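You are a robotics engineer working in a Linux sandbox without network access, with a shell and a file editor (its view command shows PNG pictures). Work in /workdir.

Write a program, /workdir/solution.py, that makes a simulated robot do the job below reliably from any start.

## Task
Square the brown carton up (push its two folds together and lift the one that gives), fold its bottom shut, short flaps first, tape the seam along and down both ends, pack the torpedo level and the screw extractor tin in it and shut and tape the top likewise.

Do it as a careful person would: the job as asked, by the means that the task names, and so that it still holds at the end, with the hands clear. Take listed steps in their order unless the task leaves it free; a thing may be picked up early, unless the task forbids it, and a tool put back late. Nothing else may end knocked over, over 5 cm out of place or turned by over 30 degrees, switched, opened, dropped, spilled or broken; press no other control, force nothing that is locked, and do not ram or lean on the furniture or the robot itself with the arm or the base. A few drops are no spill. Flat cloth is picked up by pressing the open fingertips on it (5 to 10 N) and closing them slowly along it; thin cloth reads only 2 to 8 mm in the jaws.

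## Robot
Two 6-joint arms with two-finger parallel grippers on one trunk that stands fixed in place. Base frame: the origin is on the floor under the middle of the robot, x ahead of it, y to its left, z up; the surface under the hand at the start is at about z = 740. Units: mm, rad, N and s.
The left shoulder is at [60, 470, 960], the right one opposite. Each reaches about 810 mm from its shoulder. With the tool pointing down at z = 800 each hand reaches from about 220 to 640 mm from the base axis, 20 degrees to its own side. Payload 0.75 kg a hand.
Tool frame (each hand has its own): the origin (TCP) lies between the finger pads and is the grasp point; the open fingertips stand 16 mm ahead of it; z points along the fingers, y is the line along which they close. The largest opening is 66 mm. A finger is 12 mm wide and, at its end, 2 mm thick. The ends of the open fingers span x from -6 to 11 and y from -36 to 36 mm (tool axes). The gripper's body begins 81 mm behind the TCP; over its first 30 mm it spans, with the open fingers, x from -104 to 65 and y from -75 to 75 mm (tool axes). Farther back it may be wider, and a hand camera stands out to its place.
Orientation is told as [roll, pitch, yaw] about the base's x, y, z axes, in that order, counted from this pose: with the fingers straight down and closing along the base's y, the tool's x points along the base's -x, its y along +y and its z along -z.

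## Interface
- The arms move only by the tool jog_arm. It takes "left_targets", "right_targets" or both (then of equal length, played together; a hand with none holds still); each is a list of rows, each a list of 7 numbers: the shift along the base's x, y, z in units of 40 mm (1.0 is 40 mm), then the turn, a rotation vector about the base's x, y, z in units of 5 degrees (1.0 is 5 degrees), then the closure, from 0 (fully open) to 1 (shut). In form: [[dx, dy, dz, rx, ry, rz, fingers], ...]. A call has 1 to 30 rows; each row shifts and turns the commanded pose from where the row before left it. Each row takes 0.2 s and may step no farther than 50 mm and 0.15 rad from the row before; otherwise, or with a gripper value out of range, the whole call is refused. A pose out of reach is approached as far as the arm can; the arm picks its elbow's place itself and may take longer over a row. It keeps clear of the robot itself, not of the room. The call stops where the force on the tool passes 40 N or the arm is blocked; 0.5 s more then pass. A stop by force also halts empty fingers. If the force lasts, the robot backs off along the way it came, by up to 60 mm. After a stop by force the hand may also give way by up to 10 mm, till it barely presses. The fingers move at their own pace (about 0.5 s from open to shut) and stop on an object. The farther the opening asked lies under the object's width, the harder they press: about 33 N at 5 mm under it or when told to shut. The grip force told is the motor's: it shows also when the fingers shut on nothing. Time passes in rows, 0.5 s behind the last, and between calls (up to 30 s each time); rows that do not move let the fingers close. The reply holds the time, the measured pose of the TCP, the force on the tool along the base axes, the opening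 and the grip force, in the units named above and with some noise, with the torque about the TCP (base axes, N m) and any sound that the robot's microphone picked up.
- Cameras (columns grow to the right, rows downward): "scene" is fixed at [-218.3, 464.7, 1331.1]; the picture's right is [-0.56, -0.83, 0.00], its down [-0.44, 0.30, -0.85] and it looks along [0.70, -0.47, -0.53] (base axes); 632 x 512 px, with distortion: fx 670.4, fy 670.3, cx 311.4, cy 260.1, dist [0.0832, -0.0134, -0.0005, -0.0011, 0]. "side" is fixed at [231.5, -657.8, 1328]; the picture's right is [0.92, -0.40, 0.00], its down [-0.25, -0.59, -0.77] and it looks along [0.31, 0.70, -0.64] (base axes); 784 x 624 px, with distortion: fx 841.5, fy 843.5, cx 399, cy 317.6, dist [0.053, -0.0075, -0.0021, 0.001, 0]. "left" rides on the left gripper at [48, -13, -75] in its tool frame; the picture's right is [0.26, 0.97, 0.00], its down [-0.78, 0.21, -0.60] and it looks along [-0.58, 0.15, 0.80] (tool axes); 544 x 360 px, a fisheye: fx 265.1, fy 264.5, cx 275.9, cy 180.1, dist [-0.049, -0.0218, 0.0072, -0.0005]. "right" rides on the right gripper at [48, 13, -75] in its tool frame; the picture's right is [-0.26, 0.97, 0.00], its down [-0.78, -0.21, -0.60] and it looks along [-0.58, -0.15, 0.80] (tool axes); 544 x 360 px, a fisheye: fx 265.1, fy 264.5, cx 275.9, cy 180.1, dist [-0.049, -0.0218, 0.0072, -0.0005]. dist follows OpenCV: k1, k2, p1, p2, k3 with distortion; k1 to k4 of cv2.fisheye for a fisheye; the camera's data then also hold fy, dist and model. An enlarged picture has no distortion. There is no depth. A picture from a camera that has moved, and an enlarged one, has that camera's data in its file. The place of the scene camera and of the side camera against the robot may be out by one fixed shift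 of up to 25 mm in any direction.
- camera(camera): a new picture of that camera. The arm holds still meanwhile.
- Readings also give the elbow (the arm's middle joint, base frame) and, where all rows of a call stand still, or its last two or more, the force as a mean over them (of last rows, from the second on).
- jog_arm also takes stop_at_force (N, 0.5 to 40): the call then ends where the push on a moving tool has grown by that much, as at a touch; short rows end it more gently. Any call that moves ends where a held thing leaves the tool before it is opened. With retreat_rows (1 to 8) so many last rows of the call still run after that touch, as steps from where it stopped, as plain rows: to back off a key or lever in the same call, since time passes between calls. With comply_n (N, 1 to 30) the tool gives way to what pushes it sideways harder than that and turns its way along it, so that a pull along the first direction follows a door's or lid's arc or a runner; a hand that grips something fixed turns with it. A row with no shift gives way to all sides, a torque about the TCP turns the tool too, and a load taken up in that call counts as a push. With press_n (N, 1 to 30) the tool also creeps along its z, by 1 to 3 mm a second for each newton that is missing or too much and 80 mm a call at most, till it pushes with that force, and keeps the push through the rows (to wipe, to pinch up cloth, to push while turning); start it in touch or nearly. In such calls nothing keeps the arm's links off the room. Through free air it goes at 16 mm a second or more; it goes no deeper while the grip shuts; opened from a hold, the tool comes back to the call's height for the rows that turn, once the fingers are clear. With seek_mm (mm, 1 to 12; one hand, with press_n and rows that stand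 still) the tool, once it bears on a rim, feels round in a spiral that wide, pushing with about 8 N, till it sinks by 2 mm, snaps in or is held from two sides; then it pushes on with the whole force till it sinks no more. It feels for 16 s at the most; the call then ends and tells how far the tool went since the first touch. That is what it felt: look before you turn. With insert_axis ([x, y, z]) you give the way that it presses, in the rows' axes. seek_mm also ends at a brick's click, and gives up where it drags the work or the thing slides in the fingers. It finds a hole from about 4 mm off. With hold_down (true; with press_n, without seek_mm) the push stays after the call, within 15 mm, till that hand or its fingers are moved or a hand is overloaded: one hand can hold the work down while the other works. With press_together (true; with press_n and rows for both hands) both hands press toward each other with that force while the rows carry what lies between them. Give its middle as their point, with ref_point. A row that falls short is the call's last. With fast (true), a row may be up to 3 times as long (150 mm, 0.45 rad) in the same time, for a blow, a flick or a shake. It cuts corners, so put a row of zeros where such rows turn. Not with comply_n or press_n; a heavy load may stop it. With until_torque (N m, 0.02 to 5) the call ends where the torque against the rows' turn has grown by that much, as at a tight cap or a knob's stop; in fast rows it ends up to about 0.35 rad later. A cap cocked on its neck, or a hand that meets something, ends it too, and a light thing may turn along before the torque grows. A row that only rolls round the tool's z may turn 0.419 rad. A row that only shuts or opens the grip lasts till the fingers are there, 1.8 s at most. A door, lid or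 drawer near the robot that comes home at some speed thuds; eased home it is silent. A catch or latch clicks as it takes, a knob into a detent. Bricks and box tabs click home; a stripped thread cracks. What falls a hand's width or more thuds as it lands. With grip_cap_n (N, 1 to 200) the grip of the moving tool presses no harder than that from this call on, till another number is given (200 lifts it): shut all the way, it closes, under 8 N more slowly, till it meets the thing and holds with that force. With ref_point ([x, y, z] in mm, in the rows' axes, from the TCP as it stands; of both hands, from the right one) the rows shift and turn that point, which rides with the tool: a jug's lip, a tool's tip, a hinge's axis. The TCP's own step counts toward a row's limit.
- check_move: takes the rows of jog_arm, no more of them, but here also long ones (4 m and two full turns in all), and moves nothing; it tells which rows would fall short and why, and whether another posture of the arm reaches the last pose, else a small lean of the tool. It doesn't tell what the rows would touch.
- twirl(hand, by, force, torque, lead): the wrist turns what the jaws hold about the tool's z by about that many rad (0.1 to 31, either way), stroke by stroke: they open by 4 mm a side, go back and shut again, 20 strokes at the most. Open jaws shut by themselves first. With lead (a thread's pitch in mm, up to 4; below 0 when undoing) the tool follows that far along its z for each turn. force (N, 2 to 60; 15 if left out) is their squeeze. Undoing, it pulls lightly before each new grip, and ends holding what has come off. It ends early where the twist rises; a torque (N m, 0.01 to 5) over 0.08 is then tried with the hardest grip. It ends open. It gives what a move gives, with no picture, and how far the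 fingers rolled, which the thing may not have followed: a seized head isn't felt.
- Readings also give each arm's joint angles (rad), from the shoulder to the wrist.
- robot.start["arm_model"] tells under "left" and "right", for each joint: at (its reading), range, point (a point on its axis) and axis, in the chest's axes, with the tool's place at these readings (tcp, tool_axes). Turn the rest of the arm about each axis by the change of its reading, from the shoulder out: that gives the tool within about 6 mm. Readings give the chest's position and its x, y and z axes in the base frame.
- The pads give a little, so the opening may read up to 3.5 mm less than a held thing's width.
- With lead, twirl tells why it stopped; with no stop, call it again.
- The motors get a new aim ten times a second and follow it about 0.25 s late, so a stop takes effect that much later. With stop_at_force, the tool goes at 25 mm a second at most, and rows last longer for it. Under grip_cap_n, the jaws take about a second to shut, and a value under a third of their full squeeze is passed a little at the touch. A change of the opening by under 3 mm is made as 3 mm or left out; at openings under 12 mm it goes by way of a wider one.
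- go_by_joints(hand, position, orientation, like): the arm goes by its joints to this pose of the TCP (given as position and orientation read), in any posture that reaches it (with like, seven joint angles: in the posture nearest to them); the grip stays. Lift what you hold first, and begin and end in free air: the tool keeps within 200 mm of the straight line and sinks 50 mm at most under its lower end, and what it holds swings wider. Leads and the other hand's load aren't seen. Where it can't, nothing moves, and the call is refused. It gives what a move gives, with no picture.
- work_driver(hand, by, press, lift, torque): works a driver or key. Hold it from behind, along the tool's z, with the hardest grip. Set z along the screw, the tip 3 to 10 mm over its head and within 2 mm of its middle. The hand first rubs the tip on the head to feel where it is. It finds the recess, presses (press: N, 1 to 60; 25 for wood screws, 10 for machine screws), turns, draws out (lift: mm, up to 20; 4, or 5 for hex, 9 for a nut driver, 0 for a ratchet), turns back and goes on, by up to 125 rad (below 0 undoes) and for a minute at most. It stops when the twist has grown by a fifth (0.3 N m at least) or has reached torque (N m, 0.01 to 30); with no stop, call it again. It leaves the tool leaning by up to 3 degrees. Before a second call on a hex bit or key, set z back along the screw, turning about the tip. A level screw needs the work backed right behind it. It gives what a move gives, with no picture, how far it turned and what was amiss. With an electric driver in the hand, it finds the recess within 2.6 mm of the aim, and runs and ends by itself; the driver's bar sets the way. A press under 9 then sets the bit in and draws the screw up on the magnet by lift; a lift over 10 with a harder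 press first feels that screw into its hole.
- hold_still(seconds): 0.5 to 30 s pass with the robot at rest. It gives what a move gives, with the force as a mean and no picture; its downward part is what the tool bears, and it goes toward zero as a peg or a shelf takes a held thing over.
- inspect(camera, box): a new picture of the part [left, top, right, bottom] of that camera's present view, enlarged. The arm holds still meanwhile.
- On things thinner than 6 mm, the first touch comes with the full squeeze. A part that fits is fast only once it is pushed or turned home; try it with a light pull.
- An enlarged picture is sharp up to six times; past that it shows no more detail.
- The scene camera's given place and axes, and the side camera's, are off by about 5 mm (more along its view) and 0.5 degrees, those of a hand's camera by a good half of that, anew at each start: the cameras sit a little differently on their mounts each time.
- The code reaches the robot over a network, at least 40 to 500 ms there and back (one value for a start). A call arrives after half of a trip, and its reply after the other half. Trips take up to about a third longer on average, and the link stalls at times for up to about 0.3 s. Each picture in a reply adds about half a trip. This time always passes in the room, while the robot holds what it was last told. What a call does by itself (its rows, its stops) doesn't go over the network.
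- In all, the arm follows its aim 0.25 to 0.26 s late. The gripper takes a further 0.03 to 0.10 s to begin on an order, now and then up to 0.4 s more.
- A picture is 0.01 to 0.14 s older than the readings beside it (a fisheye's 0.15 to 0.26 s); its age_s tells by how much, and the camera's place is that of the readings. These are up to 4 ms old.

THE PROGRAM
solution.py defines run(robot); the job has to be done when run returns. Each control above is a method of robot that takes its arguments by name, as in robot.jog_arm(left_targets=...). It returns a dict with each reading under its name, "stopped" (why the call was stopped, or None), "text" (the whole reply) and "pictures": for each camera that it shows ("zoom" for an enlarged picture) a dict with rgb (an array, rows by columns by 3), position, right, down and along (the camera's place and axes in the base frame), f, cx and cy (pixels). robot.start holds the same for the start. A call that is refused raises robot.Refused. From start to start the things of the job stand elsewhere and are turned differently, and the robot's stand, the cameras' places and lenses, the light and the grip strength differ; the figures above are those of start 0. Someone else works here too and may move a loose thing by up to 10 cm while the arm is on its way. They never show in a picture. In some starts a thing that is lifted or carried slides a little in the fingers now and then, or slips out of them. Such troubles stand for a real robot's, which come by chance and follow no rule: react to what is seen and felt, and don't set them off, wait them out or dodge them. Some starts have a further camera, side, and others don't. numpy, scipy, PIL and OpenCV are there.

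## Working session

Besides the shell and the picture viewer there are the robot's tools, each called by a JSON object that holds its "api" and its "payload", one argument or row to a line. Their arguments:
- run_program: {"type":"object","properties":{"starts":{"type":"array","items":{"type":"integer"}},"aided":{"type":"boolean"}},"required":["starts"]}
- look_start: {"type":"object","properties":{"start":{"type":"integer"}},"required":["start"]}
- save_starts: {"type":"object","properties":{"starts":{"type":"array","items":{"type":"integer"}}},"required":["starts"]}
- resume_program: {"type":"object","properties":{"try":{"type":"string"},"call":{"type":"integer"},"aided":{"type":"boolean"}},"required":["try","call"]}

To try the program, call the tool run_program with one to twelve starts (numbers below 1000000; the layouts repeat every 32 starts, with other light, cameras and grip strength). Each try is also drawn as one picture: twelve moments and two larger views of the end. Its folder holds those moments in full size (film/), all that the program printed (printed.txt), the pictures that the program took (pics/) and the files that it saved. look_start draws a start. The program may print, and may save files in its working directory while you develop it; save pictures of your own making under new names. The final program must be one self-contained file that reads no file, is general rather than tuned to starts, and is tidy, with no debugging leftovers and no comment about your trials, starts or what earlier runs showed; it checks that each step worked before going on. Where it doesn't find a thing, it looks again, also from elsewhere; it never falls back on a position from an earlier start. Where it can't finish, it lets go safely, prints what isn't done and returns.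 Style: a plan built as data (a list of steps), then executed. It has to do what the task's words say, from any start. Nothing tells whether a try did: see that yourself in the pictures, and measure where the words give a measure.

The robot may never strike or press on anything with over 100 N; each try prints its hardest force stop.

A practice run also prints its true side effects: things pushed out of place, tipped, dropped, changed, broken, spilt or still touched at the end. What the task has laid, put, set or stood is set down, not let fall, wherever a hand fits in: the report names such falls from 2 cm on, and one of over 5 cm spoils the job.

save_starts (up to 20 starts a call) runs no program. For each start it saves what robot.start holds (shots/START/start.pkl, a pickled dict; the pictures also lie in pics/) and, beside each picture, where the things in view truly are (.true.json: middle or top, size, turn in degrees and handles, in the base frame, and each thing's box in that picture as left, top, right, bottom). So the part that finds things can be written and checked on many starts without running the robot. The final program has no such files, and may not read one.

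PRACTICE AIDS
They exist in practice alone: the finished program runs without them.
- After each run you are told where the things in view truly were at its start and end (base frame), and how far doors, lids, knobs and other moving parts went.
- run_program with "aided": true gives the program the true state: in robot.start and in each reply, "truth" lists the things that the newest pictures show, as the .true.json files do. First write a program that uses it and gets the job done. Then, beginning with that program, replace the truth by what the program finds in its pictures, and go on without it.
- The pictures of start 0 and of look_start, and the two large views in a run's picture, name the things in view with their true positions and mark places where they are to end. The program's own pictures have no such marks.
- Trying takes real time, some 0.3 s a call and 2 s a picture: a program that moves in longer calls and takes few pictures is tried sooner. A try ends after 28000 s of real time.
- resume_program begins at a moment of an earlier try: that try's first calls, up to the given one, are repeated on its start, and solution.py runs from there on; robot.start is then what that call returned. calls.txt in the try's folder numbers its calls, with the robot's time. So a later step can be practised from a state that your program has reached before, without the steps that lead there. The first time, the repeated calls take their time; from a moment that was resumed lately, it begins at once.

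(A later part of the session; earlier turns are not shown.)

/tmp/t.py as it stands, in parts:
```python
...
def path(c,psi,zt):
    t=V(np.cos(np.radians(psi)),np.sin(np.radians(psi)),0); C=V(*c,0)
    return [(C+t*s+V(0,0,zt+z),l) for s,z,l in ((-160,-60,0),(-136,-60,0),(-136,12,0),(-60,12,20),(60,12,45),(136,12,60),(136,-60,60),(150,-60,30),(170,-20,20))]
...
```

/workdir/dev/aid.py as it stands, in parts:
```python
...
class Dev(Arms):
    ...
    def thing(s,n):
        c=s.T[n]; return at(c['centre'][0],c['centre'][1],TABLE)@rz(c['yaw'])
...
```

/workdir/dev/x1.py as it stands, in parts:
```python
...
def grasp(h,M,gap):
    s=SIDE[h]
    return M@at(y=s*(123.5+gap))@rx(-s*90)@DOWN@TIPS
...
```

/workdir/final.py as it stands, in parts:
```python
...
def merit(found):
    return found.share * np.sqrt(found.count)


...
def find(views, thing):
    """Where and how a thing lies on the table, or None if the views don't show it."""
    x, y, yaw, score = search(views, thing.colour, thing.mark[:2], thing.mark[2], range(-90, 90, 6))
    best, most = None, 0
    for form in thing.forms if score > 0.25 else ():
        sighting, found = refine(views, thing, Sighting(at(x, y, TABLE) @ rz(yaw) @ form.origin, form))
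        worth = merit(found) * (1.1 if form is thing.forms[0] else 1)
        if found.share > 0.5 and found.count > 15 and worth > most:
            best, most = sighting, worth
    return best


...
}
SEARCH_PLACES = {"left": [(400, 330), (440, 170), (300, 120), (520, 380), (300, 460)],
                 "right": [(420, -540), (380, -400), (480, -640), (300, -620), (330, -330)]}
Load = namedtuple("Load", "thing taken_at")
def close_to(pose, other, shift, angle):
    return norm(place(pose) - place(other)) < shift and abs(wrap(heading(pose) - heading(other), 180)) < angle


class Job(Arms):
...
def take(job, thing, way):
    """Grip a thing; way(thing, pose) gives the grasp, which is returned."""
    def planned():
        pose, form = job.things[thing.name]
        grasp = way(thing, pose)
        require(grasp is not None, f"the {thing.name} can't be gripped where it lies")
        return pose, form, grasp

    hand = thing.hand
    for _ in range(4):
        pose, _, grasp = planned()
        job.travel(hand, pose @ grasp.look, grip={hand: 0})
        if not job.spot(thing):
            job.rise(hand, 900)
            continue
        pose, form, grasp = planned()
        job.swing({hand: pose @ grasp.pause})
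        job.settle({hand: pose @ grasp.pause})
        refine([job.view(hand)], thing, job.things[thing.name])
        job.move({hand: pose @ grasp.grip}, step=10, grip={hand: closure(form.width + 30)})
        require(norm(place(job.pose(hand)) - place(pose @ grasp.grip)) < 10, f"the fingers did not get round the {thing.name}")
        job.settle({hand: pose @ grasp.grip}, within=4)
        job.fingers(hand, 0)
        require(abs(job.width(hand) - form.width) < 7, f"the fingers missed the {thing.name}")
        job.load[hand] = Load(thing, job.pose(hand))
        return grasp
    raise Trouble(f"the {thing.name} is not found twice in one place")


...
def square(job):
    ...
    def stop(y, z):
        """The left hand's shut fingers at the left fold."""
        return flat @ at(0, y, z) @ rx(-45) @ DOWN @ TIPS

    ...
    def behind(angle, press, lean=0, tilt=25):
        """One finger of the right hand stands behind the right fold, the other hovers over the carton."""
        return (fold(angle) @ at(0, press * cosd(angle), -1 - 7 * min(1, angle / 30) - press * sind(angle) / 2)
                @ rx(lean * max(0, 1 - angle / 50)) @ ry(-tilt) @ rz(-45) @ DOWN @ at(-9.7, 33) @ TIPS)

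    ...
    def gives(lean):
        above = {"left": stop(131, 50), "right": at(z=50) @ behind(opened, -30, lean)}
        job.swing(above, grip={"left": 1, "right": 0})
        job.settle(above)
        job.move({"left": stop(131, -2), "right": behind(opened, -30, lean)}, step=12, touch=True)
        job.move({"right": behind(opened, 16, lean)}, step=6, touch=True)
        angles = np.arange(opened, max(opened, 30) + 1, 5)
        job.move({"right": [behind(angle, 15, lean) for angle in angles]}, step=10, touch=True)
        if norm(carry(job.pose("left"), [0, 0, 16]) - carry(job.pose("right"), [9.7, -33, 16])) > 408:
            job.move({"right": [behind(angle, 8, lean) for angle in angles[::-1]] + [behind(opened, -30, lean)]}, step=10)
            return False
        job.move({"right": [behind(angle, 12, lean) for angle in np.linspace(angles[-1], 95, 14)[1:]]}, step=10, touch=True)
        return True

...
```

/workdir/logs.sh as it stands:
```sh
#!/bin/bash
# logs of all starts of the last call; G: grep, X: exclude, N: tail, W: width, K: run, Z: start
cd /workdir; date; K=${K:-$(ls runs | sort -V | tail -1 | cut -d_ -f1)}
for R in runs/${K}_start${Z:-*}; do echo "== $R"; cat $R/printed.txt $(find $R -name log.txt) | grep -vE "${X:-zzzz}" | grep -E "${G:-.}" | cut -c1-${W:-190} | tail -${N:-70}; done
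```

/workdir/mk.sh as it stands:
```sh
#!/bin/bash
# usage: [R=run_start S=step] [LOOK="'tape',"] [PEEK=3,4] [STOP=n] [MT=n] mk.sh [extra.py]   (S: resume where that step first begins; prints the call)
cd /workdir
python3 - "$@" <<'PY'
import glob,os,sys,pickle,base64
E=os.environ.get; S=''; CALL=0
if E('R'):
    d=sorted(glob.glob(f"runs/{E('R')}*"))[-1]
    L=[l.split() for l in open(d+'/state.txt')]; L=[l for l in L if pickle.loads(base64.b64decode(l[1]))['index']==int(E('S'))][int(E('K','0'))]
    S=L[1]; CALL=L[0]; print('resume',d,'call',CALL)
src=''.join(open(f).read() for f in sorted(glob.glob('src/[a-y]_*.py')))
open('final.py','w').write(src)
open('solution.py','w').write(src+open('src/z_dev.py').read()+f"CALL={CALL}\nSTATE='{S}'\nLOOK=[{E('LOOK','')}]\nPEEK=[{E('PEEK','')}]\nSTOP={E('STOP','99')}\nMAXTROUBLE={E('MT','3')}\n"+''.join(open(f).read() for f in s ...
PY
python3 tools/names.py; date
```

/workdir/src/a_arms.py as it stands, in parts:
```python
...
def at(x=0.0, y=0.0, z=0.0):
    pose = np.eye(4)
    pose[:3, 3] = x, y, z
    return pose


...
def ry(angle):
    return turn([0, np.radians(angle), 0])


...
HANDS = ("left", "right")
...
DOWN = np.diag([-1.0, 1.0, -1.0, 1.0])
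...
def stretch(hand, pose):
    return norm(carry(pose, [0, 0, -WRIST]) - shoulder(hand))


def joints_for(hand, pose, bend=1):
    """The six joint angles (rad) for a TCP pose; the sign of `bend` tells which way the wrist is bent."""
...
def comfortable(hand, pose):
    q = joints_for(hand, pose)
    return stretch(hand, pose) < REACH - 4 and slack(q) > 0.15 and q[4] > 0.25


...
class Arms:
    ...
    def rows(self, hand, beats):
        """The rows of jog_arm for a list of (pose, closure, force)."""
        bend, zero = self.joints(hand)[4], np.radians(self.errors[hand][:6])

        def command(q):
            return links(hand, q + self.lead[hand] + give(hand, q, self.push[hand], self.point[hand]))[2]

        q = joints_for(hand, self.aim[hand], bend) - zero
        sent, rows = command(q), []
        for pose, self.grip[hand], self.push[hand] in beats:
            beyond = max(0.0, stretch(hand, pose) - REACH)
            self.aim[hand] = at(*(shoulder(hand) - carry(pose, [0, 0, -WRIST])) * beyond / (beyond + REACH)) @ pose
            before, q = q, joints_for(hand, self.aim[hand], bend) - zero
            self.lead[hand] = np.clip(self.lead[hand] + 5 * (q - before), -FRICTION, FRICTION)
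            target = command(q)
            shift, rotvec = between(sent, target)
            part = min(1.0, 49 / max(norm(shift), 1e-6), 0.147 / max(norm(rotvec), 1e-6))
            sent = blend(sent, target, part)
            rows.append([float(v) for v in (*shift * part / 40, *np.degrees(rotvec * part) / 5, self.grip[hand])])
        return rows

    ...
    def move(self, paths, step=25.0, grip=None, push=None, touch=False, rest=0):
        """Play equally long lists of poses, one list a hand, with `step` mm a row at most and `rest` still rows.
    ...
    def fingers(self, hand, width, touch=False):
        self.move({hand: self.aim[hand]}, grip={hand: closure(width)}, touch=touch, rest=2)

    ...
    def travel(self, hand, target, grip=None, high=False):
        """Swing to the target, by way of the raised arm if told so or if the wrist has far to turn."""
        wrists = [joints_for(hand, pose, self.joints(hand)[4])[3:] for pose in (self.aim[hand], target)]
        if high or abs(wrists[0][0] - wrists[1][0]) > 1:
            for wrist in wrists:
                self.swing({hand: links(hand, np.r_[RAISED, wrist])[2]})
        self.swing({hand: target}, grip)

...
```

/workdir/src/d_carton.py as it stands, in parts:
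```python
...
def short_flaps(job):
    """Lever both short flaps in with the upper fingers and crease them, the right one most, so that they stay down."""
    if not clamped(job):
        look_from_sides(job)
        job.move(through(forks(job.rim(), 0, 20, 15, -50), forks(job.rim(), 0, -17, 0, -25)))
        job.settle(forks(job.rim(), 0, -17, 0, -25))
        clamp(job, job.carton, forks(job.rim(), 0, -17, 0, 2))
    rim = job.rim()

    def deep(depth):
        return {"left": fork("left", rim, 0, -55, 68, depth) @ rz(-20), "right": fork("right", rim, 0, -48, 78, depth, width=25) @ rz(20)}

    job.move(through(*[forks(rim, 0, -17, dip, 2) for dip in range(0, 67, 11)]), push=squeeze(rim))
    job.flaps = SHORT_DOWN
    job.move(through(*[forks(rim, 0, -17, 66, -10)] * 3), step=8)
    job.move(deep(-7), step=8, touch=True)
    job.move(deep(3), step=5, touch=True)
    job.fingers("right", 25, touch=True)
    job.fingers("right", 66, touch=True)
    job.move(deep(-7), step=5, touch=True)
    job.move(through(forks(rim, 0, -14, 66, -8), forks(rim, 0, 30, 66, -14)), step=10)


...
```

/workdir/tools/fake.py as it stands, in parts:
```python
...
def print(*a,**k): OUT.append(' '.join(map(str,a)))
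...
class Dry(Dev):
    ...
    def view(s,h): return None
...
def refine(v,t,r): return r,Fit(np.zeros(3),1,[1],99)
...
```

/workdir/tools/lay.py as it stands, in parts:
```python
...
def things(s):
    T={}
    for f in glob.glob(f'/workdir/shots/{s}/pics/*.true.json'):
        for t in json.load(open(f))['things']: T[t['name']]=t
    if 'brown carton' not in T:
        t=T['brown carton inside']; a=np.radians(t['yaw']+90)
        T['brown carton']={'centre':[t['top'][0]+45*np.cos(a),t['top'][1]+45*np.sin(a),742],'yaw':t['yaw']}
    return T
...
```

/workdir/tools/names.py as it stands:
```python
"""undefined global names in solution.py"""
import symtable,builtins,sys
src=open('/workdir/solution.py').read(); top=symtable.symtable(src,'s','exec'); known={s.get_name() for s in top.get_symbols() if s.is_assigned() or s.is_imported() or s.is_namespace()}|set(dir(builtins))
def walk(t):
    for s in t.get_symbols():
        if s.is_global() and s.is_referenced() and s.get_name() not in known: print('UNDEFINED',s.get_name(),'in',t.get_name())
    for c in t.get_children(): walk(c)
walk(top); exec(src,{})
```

```bash
cd /workdir && python3 - <<'E'
import re
def sub(f,a,b,n=1):
    s=open(f).read(); assert s.count(a)>=1,(f,a); open(f,'w').write(s.replace(a,b) if n==0 else s.replace(a,b,n))
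sub('src/a_arms.py',"rows.append([float(v) for v in (*shift","rows.append([round(float(v), 5) for v in (*shift")
sub('src/b_sight.py',"    return found.share * np.sqrt(found.count)","    return found.share * np.sqrt(found.count)")
sub('src/b_sight.py',"""        worth = merit(found) * (1.1 if form is thing.forms[0] else 1)
        if found.share > 0.5 and found.count > 15 and worth > most:""","""        worth = found.count * np.sqrt(found.share) * (1.1 if form is thing.forms[0] else 1)
        if found.share > 0.4 and found.count > 15 and worth > most:""")
sub('src/c_things.py',"""SEARCH_PLACES = {"left": [(400, 330), (440, 170), (300, 120), (520, 380), (300, 460)],
                 "right": [(420, -540), (380, -400), (480, -640), (300, -620), (330, -330)]}""","""SEARCH_PLACES = {"left": [(380, 330), (380, 170), (300, 90), (440, 420), (300, 460)],
                 "right": [(340, -540), (360, -400), (420, -640), (300, -660), (330, -300)]}""")
sub('src/c_things.py',"job.travel(hand, at(*elsewhere.pop(0), 1040) @ DOWN, grip={hand: 0})" .replace('job','self'),"self.travel(hand, at(*elsewhere.pop(0), 1040) @ ry(20) @ DOWN, grip={hand: 0})")
sub('src/c_things.py',"""        refine([job.view(hand)], thing, job.things[thing.name])
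""","""        seen, found = refine([job.view(hand)], thing, job.things[thing.name])
        if found.share < 0.35 or not close_to(seen.pose @ grasp.grip, pose @ grasp.grip, 9, 6):
            continue
""")
sub('src/d_carton.py',"""        above = {"left": stop(131, 50), "right": at(z=50) @ behind(opened, -30, lean)}""","""        above = {"left": stop(145, 50), "right": at(z=50) @ behind(opened, -30, lean)}""")
sub('src/d_carton.py',"""        job.move({"left": stop(131, -2), "right": behind(opened, -30, lean)}, step=12, touch=True)
        job.move({"right": behind(opened, 16, lean)}, step=6, touch=True)""","""        job.move({"left": stop(145, -2), "right": behind(opened, -30, lean)}, step=12, touch=True)
        job.move({"left": [stop(130, -2)] * 2, "right": [behind(opened, press, lean) for press in (-15, 16)]}, step=6, touch=True)""")
E
python3 tools/fake.py smoke | tail -3; python3 - <<'E'
import sys; sys.path.insert(0,'/workdir')
exec(open('/workdir/final.py').read()) if 0 else None
E
R=066_start0 S=7 LOOK="'tape','long_flaps','turn_over'" PEEK=7,12,16,17,22,24 MT=1 ./mk.sh; python3 - <<'E'
exec(open('/workdir/final.py').read())
for h in HANDS:
    for p in SEARCH_PLACES[h]:
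        P=at(*p,1040)@ry(20)@DOWN; print(h,p,round(stretch(h,P)),np.degrees(joints_for(h,P)).round(),comfortable(h,P))
E
```

```text
STEP 22 lay the tape gun down and check the top's tape t=568/18
STEP 23 put the tape gun back in its place t=608/19
STEP 24 bring the hands clear t=625/19
resume runs/066_start0 call 99
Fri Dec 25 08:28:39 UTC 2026
left (380, 330) 492 [ 20.  10.  83.   7. 106.  21.] True
left (380, 170) 559 [ 38.  28.  57.  13. 111.  41.] True
left (300, 90) 558 [ 51.  27.  57.  16. 108.  54.] True
left (440, 420) 525 [  6.  18.  71.   2. 110.   7.] True
left (300, 460) 408 [  2.  -9. 107.   1. 103.   2.] True
right (340, -540) 445 [-11.  -1.  97.  -4. 103. -12.] True
right (360, -400) 461 [ 11.   3.  92.   4. 104.  11.] True
right (420, -640) 533 [-22.  20.  68.  -8. 110. -23.] True
right (300, -660) 450 [-32.   1.  95. -11. 101. -32.] True
right (330, -300) 464 [ 27.   4.  91.   9. 103.  27.] True
```

{"api": "resume_program", "payload": {
  "try": "066_start0",
  "call": 99,
  "aided": true
}}

```text
start 0: the program ran to its end; ended at 244 s after 23 calls; force stops 0; side effects: pa carton right is still touched; pa carton left is still touched; pa carton left bottom is still touched; pa carton right bottom is still touched; picture: runs/067_start0/film.png
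truly, at the start (base frame, mm): brown carton middle [398.0, 5.0, 742.0], turned -86.0 degrees; torpedo level middle [363.0, 255.0, 759.0], turned -127.0 degrees; brown carton inside top [354.0, 2.0, 828.0], turned -86.0 degrees; screw extractor tin middle [561.0, 339.0, 755.0], turned -69.0 degrees; brown carton front bottom flap middle [305.0, -2.0, 742.0], turned to 0.0 degrees (shut 90.0, open 0.0); brown carton left bottom flap middle [306.0, 33.0, 749.0], turned to 0.0 degrees (shut 90.0, open 0.0); brown carton left wall middle [396.0, 40.0, 749.0], turned to 2.0 degrees (shut 90.0, open 0.0); brown carton back bottom flap middle [318.0, -172.0, 752.0], turned to 0.0 degrees (shut 90.0, open 0.0); brown carton back wall middle [412.0, -164.0, 752.0], turned to 178.0 degrees (shut 90.0, open 0.0); brown carton right bottom flap middle [325.0, -206.0, 745.0], turned to -0.0 degrees (shut 90.0, open 0.0); brown carton right wall middle [415.0, -200.0, 745.0], turned to 2.0 degrees (shut 90.0, open 0.0); brown carton front top flap middle [492.0, 12.0, 742.0], turned to 0.0 degrees (shut 90.0, open 0.0); brown carton left top flap middle [485.0, 47.0, 749.0], turned to 0.0 degrees (shut 90.0, open 0.0); brown carton back top flap middle [505.0, -157.0, 752.0], turned to 0.0 degrees (shut 90.0, open 0.0); brown carton right top flap middle [504.0, -192.0, 745.0], turned to -0.0 degrees (shut 90.0, open 0.0); leaflet middle [723.0, -59.0, 873.0], turned -80.0 degrees
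truly, at the end (base frame, mm): brown carton middle [350.0, -30.0, 877.0], turned -85.0 degrees; torpedo level middle [346.0, 334.0, 759.0], turned 179.0 degrees; brown carton inside top [436.0, -22.0, 922.0], turned -85.0 degrees; screw extractor tin middle [549.0, 334.0, 755.0], turned 1.0 degrees; brown carton left bottom flap middle [428.0, 58.0, 901.0], turned to 120.5 degrees (shut 90.0, open 0.0); brown carton right bottom flap middle [447.0, -134.0, 883.0], turned to 160.9 degrees (shut 90.0, open 0.0); brown carton right wall middle [448.0, -148.0, 878.0], turned to 87.4 degrees (shut 90.0, open 0.0); brown carton left wall middle [426.0, 95.0, 876.0], turned to 87.4 degrees (shut 90.0, open 0.0); brown carton right top flap middle [447.0, -148.0, 788.0], turned to 0.0 degrees (shut 90.0, open 0.0); brown carton left top flap middle [426.0, 95.0, 786.0], turned to -0.0 degrees (shut 90.0, open 0.0); brown carton back wall middle [523.0, -22.0, 877.0], turned to 92.6 degrees (shut 90.0, open 0.0); brown carton front bottom flap middle [350.0, -30.0, 971.0], turned to 0.2 degrees (shut 90.0, open 0.0); brown carton back bottom flap middle [523.0, -22.0, 971.0], turned to 0.0 degrees (shut 90.0, open 0.0); brown carton front top flap middle [349.0, -31.0, 783.0], turned to -1.5 degrees (shut 90.0, open 0.0); brown carton back top flap middle [522.0, -23.0, 783.0], turned to 2.4 degrees (shut 90.0, open 0.0); leaflet middle [723.0, -59.0, 873.0], turned -80.0 degrees
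truly, parts that move: brown carton front bottom flap turns from 90 (shut) to 0 (open) degrees: 0 at the start, 0 to 0.3 on the way, 0.2 at the end; brown carton left bottom flap turns from 90 (shut) to 0 (open) degrees: 0 at the start, 0 to 126.9 on the way, 120.5 at the end; brown carton left wall turns from 90 (shut) to 0 (open) degrees: 2 at the start, 2 to 135 on the way, 87.4 at the end; brown carton back bottom flap turns from 90 (shut) to 0 (open) degrees: 0 at the start, 0 to 0 on the way, 0 at the end; brown carton back wall turns from 90 (shut) to 0 (open) degrees: 178 at the start, 45 to 178 on the way, 92.6 at the end; brown carton right bottom flap turns from 90 (shut) to 0 (open) degrees: -0 at the start, -0 to 162.5 on the way, 160.9 at the end; brown carton right wall turns from 90 (shut) to 0 (open) degrees: 2 at the start, 2 to 135 on the way, 87.4 at the end; brown carton front top flap turns from 90 (shut) to 0 (open) degrees: 0 at the start, -1.5 to 3.9 on the way, -1.5 at the end
```

```bash
cd /workdir && N=30 W=240 ./logs.sh; grep -n "fingers\|grip" old/*.py dev/*.py | grep -i "25\b\|pinch" | head; tail -3 runs/067_start0/calls.txt | cut -c1-600
```

```text
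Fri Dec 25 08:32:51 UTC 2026
== runs/067_start0
STEP 7 fold the bottom's short flaps t=200/0
m short_flaps:12 #100 | l(406 79 937) e(6 1 3) F(-10 26 2) w66 | r(405 -123 938) e(5 -5 4) F(-9 -25 2) w66
m short_flaps:14 #101 | l(398 85 936) e(-2 -5 2) F(10 -11 3) w66 | r(399 -129 936) e(-1 1 2) F(11 10 3) w66
m short_flaps:15 #102 | l(399 89 895) e(-1 3 0) F(0 0 8) w66 | r(400 -140 894) e(0 1 1) F(-10 -8 2) w66
m short_flaps:16 #103 | l(403 80 895) e(3 4 0) F(-10 11 2) w66 | r(402 -134 893) e(2 -2 0) F(-10 -9 2) w66
m short_flaps:17 #104 | r(405 -141 891) e(5 -10 -3) F(5 3 4) w24 TEXT stopped in row 3 (right hand): the held thing left the tool; the commanded pose is now the measured one
TROUBLE stopped in row 3 (right hand): the held thing left the tool; the commanded pose is now the measured one
   true (413 -22) 1 z876 tilt 90 wall 90 bottom 125 162 0 0 top 0 0 -1 2 #105
Trouble in the step 'fold the bottom's short flaps': stopped in row 3 (right hand): the held thing left the tool; the commanded pose is now the measured one
m let_go:10 #106 | l(410 97 938) e(6 5 1) F(0 0 -7) w66 | r(406 -143 930) e(1 3 -5) F(0 2 -7) w66
m let_go:14 #107 | l(413 98 1020) e(3 0 0) F(-1 1 -6) w66
m let_go:14 #108 | r(410 -144 1020) e(5 -1 0) F(0 1 -7) w66
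m let_go:19 #109 | l(378 330 1045) e(-2 0 5) F(11 -6 3) w66
m let_go:19 #110 | r(377 -331 1046) e(-3 -1 6) F(11 5 2) w66
STEP 7 fold the bottom's short flaps t=222/20
m short_flaps:3 #111 | l(397 190 989) e(-3 2 -2) F(1 -1 4) w66 | r(398 -228 992) e(-2 -1 1) F(1 0 6) w66
  see short_flaps:3 (414 -24 1 0 0 93 0 73) share 0.80 [0.77 0.83] n 178
   true (416 -23) 1 z876 tilt 90 wall 89 bottom 72 91 0 0 top 0 0 -1 1 #113
m short_flaps:4 #114 | l(413 140 940) e(1 -1 1) F(-8 3 5) w66 | r(417 -187 937) e(0 1 -2) F(-5 -2 4) w66
m short_flaps:6/clamp:1 #115 | l(414 117 939) e(2 4 0) F(-10 13 6) w66 | r(420 -165 941) e(3 -4 2) F(-9 -12 6) w66
m short_flaps:6/clamp:2 #116 | l(416 117 940) e(3 3 1) F(-12 30 7) w65 | r(421 -165 941) e(5 -4 2) F(-9 -28 4) w66
m short_flaps:12 #117 | l(416 77 932) e(3 3 -2) F(-11 26 -2) w66 | r(419 -125 933) e(3 -3 -1) F(-11 -25 -2) w66
m short_flaps:14 #118 | l(412 86 929) e(-1 0 -5) F(9 -11 -1) w66 | r(414 -135 928) e(-2 -1 -6) F(12 9 -1) w66
m short_flaps:15 #119 | l(410 84 898) e(-2 2 3) F(-5 6 2) w66 | r(418 -143 902) e(2 3 9) F(-11 -8 1) w66
m short_flaps:16 #120 | l(414 74 899) e(1 2 4) F(-10 11 1) w66 | r(418 -135 901) e(2 1 8) F(-10 -9 0) w66
m short_flaps:17 #121 | r(425 -146 898) e(9 -10 5) F(4 2 1) w24 TEXT stopped in row 3 (right hand): the held thing left the tool; the commanded pose is now the measured one
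TROUBLE stopped in row 3 (right hand): the held thing left the tool; the commanded pose is now the measured one
   true (433 -25) 5 z877 tilt 90 wall 87 bottom 121 161 0 0 top 0 0 -2 2 #122
HALT
END t=243/41 troubles 2
dev/core.py:199:    def move(self, paths, step=25.0, grip=None, push=None, touch=(), rest=0, **options):
dev/s3.py:65:    b.fingers("right", closure(25), touch=HANDS); b.look('pinch')
dev/s3.py:122:    b.swing({"left": left(40, 190, 110), "right": at(z=70) @ near(-25, 62, -150)}, grip=0, rest=1)
dev/s3.py:124:    b.move({"left": left(72, 150, 110), "right": at(z=70) @ near(-25)}, grip={"left": 0, "right": 1})
dev/s5.py:10:    b.swing(fork_pair(rim, 0, 80, 66, 0, -25), grip=0, rest=1)
dev/x2.py:23:    b.swing({g:nip(U0,125)},grip=0); b.settle({g:nip(U0,125)})
dev/x2.py:35:    b.move({g:P(-30,-25,72)},grip=1); b.settle({g:P(-30,-25,72)})
dev/x4.py:27:    both(b,[(H,x,z-30,76,0,0,44),(H,x,z-22,80,0,0,22)],step=5,touch=HANDS,grip=1-22/66); b.look('pinch')
dev/x5.py:9:    both(b,[(H,x,z-35,76,0,-6,44),(H,x,z-30,80,0,-4,22)],step=5,touch=HANDS,grip=1-22/66); b.look('pinch')
dev/x6.py:9:    b.swing({'left':L(72,150,110),'right':at(z=70)@R(-25)},grip={'left':0,'right':1})
120 241.2 s jog_arm
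121 243.1 s jog_arm
122 243.5 s camera
```

```bash
cd /workdir && sed -n 165,250p dev/core.py; sed -n 55,72p dev/s3.py; grep -l "held thing left" runs/0[3-6]*/printed.txt runs/0[3-6]*/*/log.txt runs/0[3-6]*/log.txt 2>/dev/null | head -20
```

```text
    def joints(self, hand):
        return np.delete(self.reply[hand + "_joint angles"], 2)

    def width(self, hand):
        return self.reply[hand + "_width"]

    def lag(self, hand):
        """How far the hand is held back from its aim; it pushes with about 1 N for each mm."""
        return place(self.aim[hand]) - place(self.pose(hand))

    def rows(self, hand, poses, grips, pushes):
        bend, zero = self.joints(hand)[4], np.radians(self.errors[hand][:6])
        q = joints_for(hand, self.aim[hand], bend) - zero
        sent = links(hand, q + self.lead[hand] + give(hand, q, self.push[hand], self.point[hand]))[2]
        rows = []
        for pose, grip, push in zip(poses, grips, pushes):
            beyond = stretch(hand, pose) - REACH
            if beyond > 0:
                pose = at(*(shoulder(hand) - carry(pose, [0, 0, -WRIST])) * beyond / (beyond + REACH)) @ pose
            before, q = q, joints_for(hand, pose, bend) - zero
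            self.watch(hand, beyond, q, before)
            self.lead[hand] = np.clip(self.lead[hand] + 5 * (q - before), -FRICTION, FRICTION)
            target = links(hand, q + self.lead[hand] + give(hand, q, push, self.point[hand]))[2]
            shift, rotvec = between(sent, target)
            part = min(1.0, 49 / max(norm(shift), 1e-6), 0.147 / max(norm(rotvec), 1e-6))
            sent = blend(sent, target, part)
            rows.append([float(v) for v in (*shift * part / 40, *np.degrees(rotvec * part) / 5, grip)])
            self.aim[hand] = pose
        self.grip[hand], self.push[hand] = grips[-1], pushes[-1]
        return rows

    def watch(self, hand, beyond, q, before):
        pass

    def move(self, paths, step=25.0, grip=None, push=None, touch=(), rest=0, **options):
        """Play equally long lists of poses, one list a hand, with `step` mm a row at most.

        `grip` is the closure to reach along the way. Hands named in `touch` end against something and keep
        their push. Tells whether the rows ran to their end."""
        paths = {hand: [self.aim[hand], *(path if isinstance(path, list) else [path])] for hand, path in paths.items()}
        poses = {hand: [] for hand in paths}
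        for i in range(len(next(iter(paths.values()))) - 1):
            legs = [between(path[i], path[i + 1]) for path in paths.values()]
            count = int(np.ceil(max(max(norm(s) / step, norm(r) / min(0.115, step / 150), 0.1) for s, r in legs)))
            for hand, path in paths.items():
                poses[hand] += [blend(path[i], path[i + 1], (k + 1) / count) for k in range(count)]
        rows = {}
        for hand, path in poses.items():
            end = self.grip[hand] if grip is None else grip[hand] if isinstance(grip, dict) else grip
            force = np.asarray((push or {}).get(hand, np.zeros(3)), float)
            grips = list(np.linspace(self.grip[hand], end, len(path) + 1)[1:]) + [end] * rest
            path = path + path[-1:] * rest
            pushes = [self.push[hand] + (force - self.push[hand]) * min(1, (k + 1) / min(4, len(path))) for k in range(len(path))]
            rows[hand] = self.rows(hand, path, grips, pushes)
        done = True
        for first in range(0, len(next(iter(rows.values()))), 30):
            self.reply = self.robot.jog_arm(**{hand + "_targets": r[first:first + 30] for hand, r in rows.items()}, **options)
            if self.reply["stopped"] or "out of reach" in self.reply["text"]:
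                done = False
                break
        for hand in paths:
            if not done:
                self.lead[hand], self.push[hand] = np.zeros(6), np.zeros(3)
            if not done or not (hand in touch or self.push[hand].any()):
                self.aim[hand] = self.pose(hand)
        return done

    def settle(self, targets, within=2.5, tries=2):
        """Creep the hands onto their targets in free air."""
        for _ in range(tries):
            off = {hand: pose for hand, pose in targets.items() if norm(between(self.pose(hand), pose)[0]) > within}
            if off:
                self.move(off, step=10)

    def swing(self, targets, **options):
        """Go to the targets with the joints turning evenly."""
        ends = {}
        for hand, pose in targets.items():
            bend = self.joints(hand)[4]
            ends[hand] = joints_for(hand, self.aim[hand], bend), joints_for(hand, pose, bend)
        count = 1
        while True:
            paths = {hand: [links(hand, a + (b - a) * k / count)[2] for k in range(count + 1)] for hand, (a, b) in ends.items()}
            legs = [between(a, b) for path in paths.values() for a, b in zip(path, path[1:])]
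            if all(norm(s) < 38 and norm(r) < 0.11 for s, r in legs):
                return self.move({hand: path[1:] for hand, path in paths.items()}, step=40, **options)
    """Lever both short flaps in with the upper fingers and crease the right one, so that it stays down."""
    rim = b.carton @ at(z=b.height)
    b.move(forks(*[(rim, 0, -17, dip, 0, 2) for dip in range(0, 67, 11)]), push=squeeze(rim, 14)); b.look('66')
    b.move(forks(*[(rim, 0, -17, 66, 0, -10)] * 3), step=8)

    def deep(depth):
        return {"left": fork("left", rim, 0, -55, 68, 0, depth) @ rz(-20), "right": fork("right", rim, 0, -48, 78, 0, depth, 25) @ rz(20)}

    b.move(deep(-7), step=8, touch=HANDS); b.look('deep')
    b.move(deep(3), step=5, touch=HANDS)
    b.fingers("right", closure(25), touch=HANDS); b.look('pinch')
    b.fingers("right", 0, touch=HANDS)
    b.move(deep(-7), step=5, touch=HANDS)
    b.move(forks((rim, 0, -14, 66, 0, -8)), step=10); b.look('up')


def swivel(b, goal):
    """Clamp the end walls and slide the carton to another place."""
runs/042_start19/log.txt
runs/050_start19/log.txt
runs/058_start19/log.txt
runs/066_start0/log.txt
runs/066_start23/log.txt
runs/066_start26/log.txt
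runs/067_start0/log.txt
```

```bash
cd /workdir && python3 - <<'E'
def sub(f,a,b,n=1):
    s=open(f).read(); assert s.count(a)>=1,(f,a); open(f,'w').write(s.replace(a,b) if n==0 else s.replace(a,b,n))
sub('src/d_carton.py','''    job.fingers("right", 25, touch=True)
''','''    with suppress(Trouble):  # the robot ends this call when the creased flap slips out of the pinch
        job.fingers("right", 25, touch=True)
''')
E
cat > tools/sub.py <<'E'
def sub(f,a,b,n=1):
    f='/workdir/src/'+f if '/' not in f else f
    s=open(f).read(); assert s.count(a)>=1,(f,a); assert n==0 or s.count(a)==1,('many',f,a); open(f,'w').write(s.replace(a,b))
E
R=066_start0 S=7 LOOK="'tape','long_flaps','turn_over'" PEEK=7,12,16,17,22,24 MT=1 ./mk.sh
```

```text
resume runs/066_start0 call 99
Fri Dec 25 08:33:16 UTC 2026
```

{"api": "resume_program", "payload": {
  "try": "066_start0",
  "call": 99,
  "aided": true
}}

```text
start 0: the program ran to its end; ended at 1012 s after 444 calls; force stops 0; side effects: none; picture: runs/068_start0/film.png
truly, at the start (base frame, mm): brown carton middle [398.0, 5.0, 742.0], turned -86.0 degrees; torpedo level middle [363.0, 255.0, 759.0], turned -127.0 degrees; brown carton inside top [354.0, 2.0, 828.0], turned -86.0 degrees; screw extractor tin middle [561.0, 339.0, 755.0], turned -69.0 degrees; brown carton front bottom flap middle [305.0, -2.0, 742.0], turned to 0.0 degrees (shut 90.0, open 0.0); brown carton left bottom flap middle [306.0, 33.0, 749.0], turned to 0.0 degrees (shut 90.0, open 0.0); brown carton left wall middle [396.0, 40.0, 749.0], turned to 2.0 degrees (shut 90.0, open 0.0); brown carton back bottom flap middle [318.0, -172.0, 752.0], turned to 0.0 degrees (shut 90.0, open 0.0); brown carton back wall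 middle [412.0, -164.0, 752.0], turned to 178.0 degrees (shut 90.0, open 0.0); brown carton right bottom flap middle [325.0, -206.0, 745.0], turned to -0.0 degrees (shut 90.0, open 0.0); brown carton right wall middle [415.0, -200.0, 745.0], turned to 2.0 degrees (shut 90.0, open 0.0); brown carton front top flap middle [492.0, 12.0, 742.0], turned to 0.0 degrees (shut 90.0, open 0.0); brown carton left top flap middle [485.0, 47.0, 749.0], turned to 0.0 degrees (shut 90.0, open 0.0); brown carton back top flap middle [505.0, -157.0, 752.0], turned to 0.0 degrees (shut 90.0, open 0.0); brown carton right top flap middle [504.0, -192.0, 745.0], turned to -0.0 degrees (shut 90.0, open 0.0); leaflet middle [723.0, -59.0, 873.0], turned -80.0 degrees
truly, at the end (base frame, mm): brown carton middle [463.0, -42.0, 792.0], turned -23.0 degrees; brown carton back top flap middle [406.0, -159.0, 843.0], turned to 90.1 degrees (shut 90.0, open 0.0); brown carton back wall middle [389.0, -199.0, 792.0], turned to 88.0 degrees (shut 90.0, open 0.0); brown carton right top flap middle [499.0, -150.0, 839.0], turned to 90.0 degrees (shut 90.0, open 0.0); brown carton left top flap middle [353.0, -91.0, 839.0], turned to 90.0 degrees (shut 90.0, open 0.0); brown carton front top flap middle [446.0, -81.0, 843.0], turned to 90.3 degrees (shut 90.0, open 0.0); brown carton right wall middle [538.0, -168.0, 792.0], turned to 92.0 degrees (shut 90.0, open 0.0); brown carton back bottom flap middle [406.0, -159.0, 742.0], turned to 90.0 degrees (shut 90.0, open 0.0); red tape gun middle [540.0, -445.0, 769.0], turned 0.0 degrees; brown carton left wall middle [314.0, -72.0, 792.0], turned to 92.0 degrees (shut 90.0, open 0.0)
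truly, parts that move: brown carton front bottom flap turns from 90 (shut) to 0 (open) degrees: 0 at the start, 0 to 90.3 on the way, 90 at the end; brown carton left bottom flap turns from 90 (shut) to 0 (open) degrees: 0 at the start, 0 to 127.2 on the way, 89.7 at the end; brown carton left wall turns from 90 (shut) to 0 (open) degrees: 2 at the start, 2 to 92.1 on the way, 92 at the end; brown carton back bottom flap turns from 90 (shut) to 0 (open) degrees: 0 at the start, 0 to 90.3 on the way, 90 at the end; brown carton back wall turns from 90 (shut) to 0 (open) degrees: 178 at the start, 87.9 to 178 on the way, 88 at the end; brown carton right bottom flap turns from 90 (shut) to 0 (open) degrees: -0 at the start, -0 to 161.6 on the way, 89.8 at the end; brown carton right wall turns from 90 (shut) to 0 (open) degrees: 2 at the start, 2 to 92.1 on the way, 92 at the end; brown carton front top flap turns from 90 (shut) to 0 (open) degrees: 0 at the start, -1.3 to 90.3 on the way, 90.3 at the end
```

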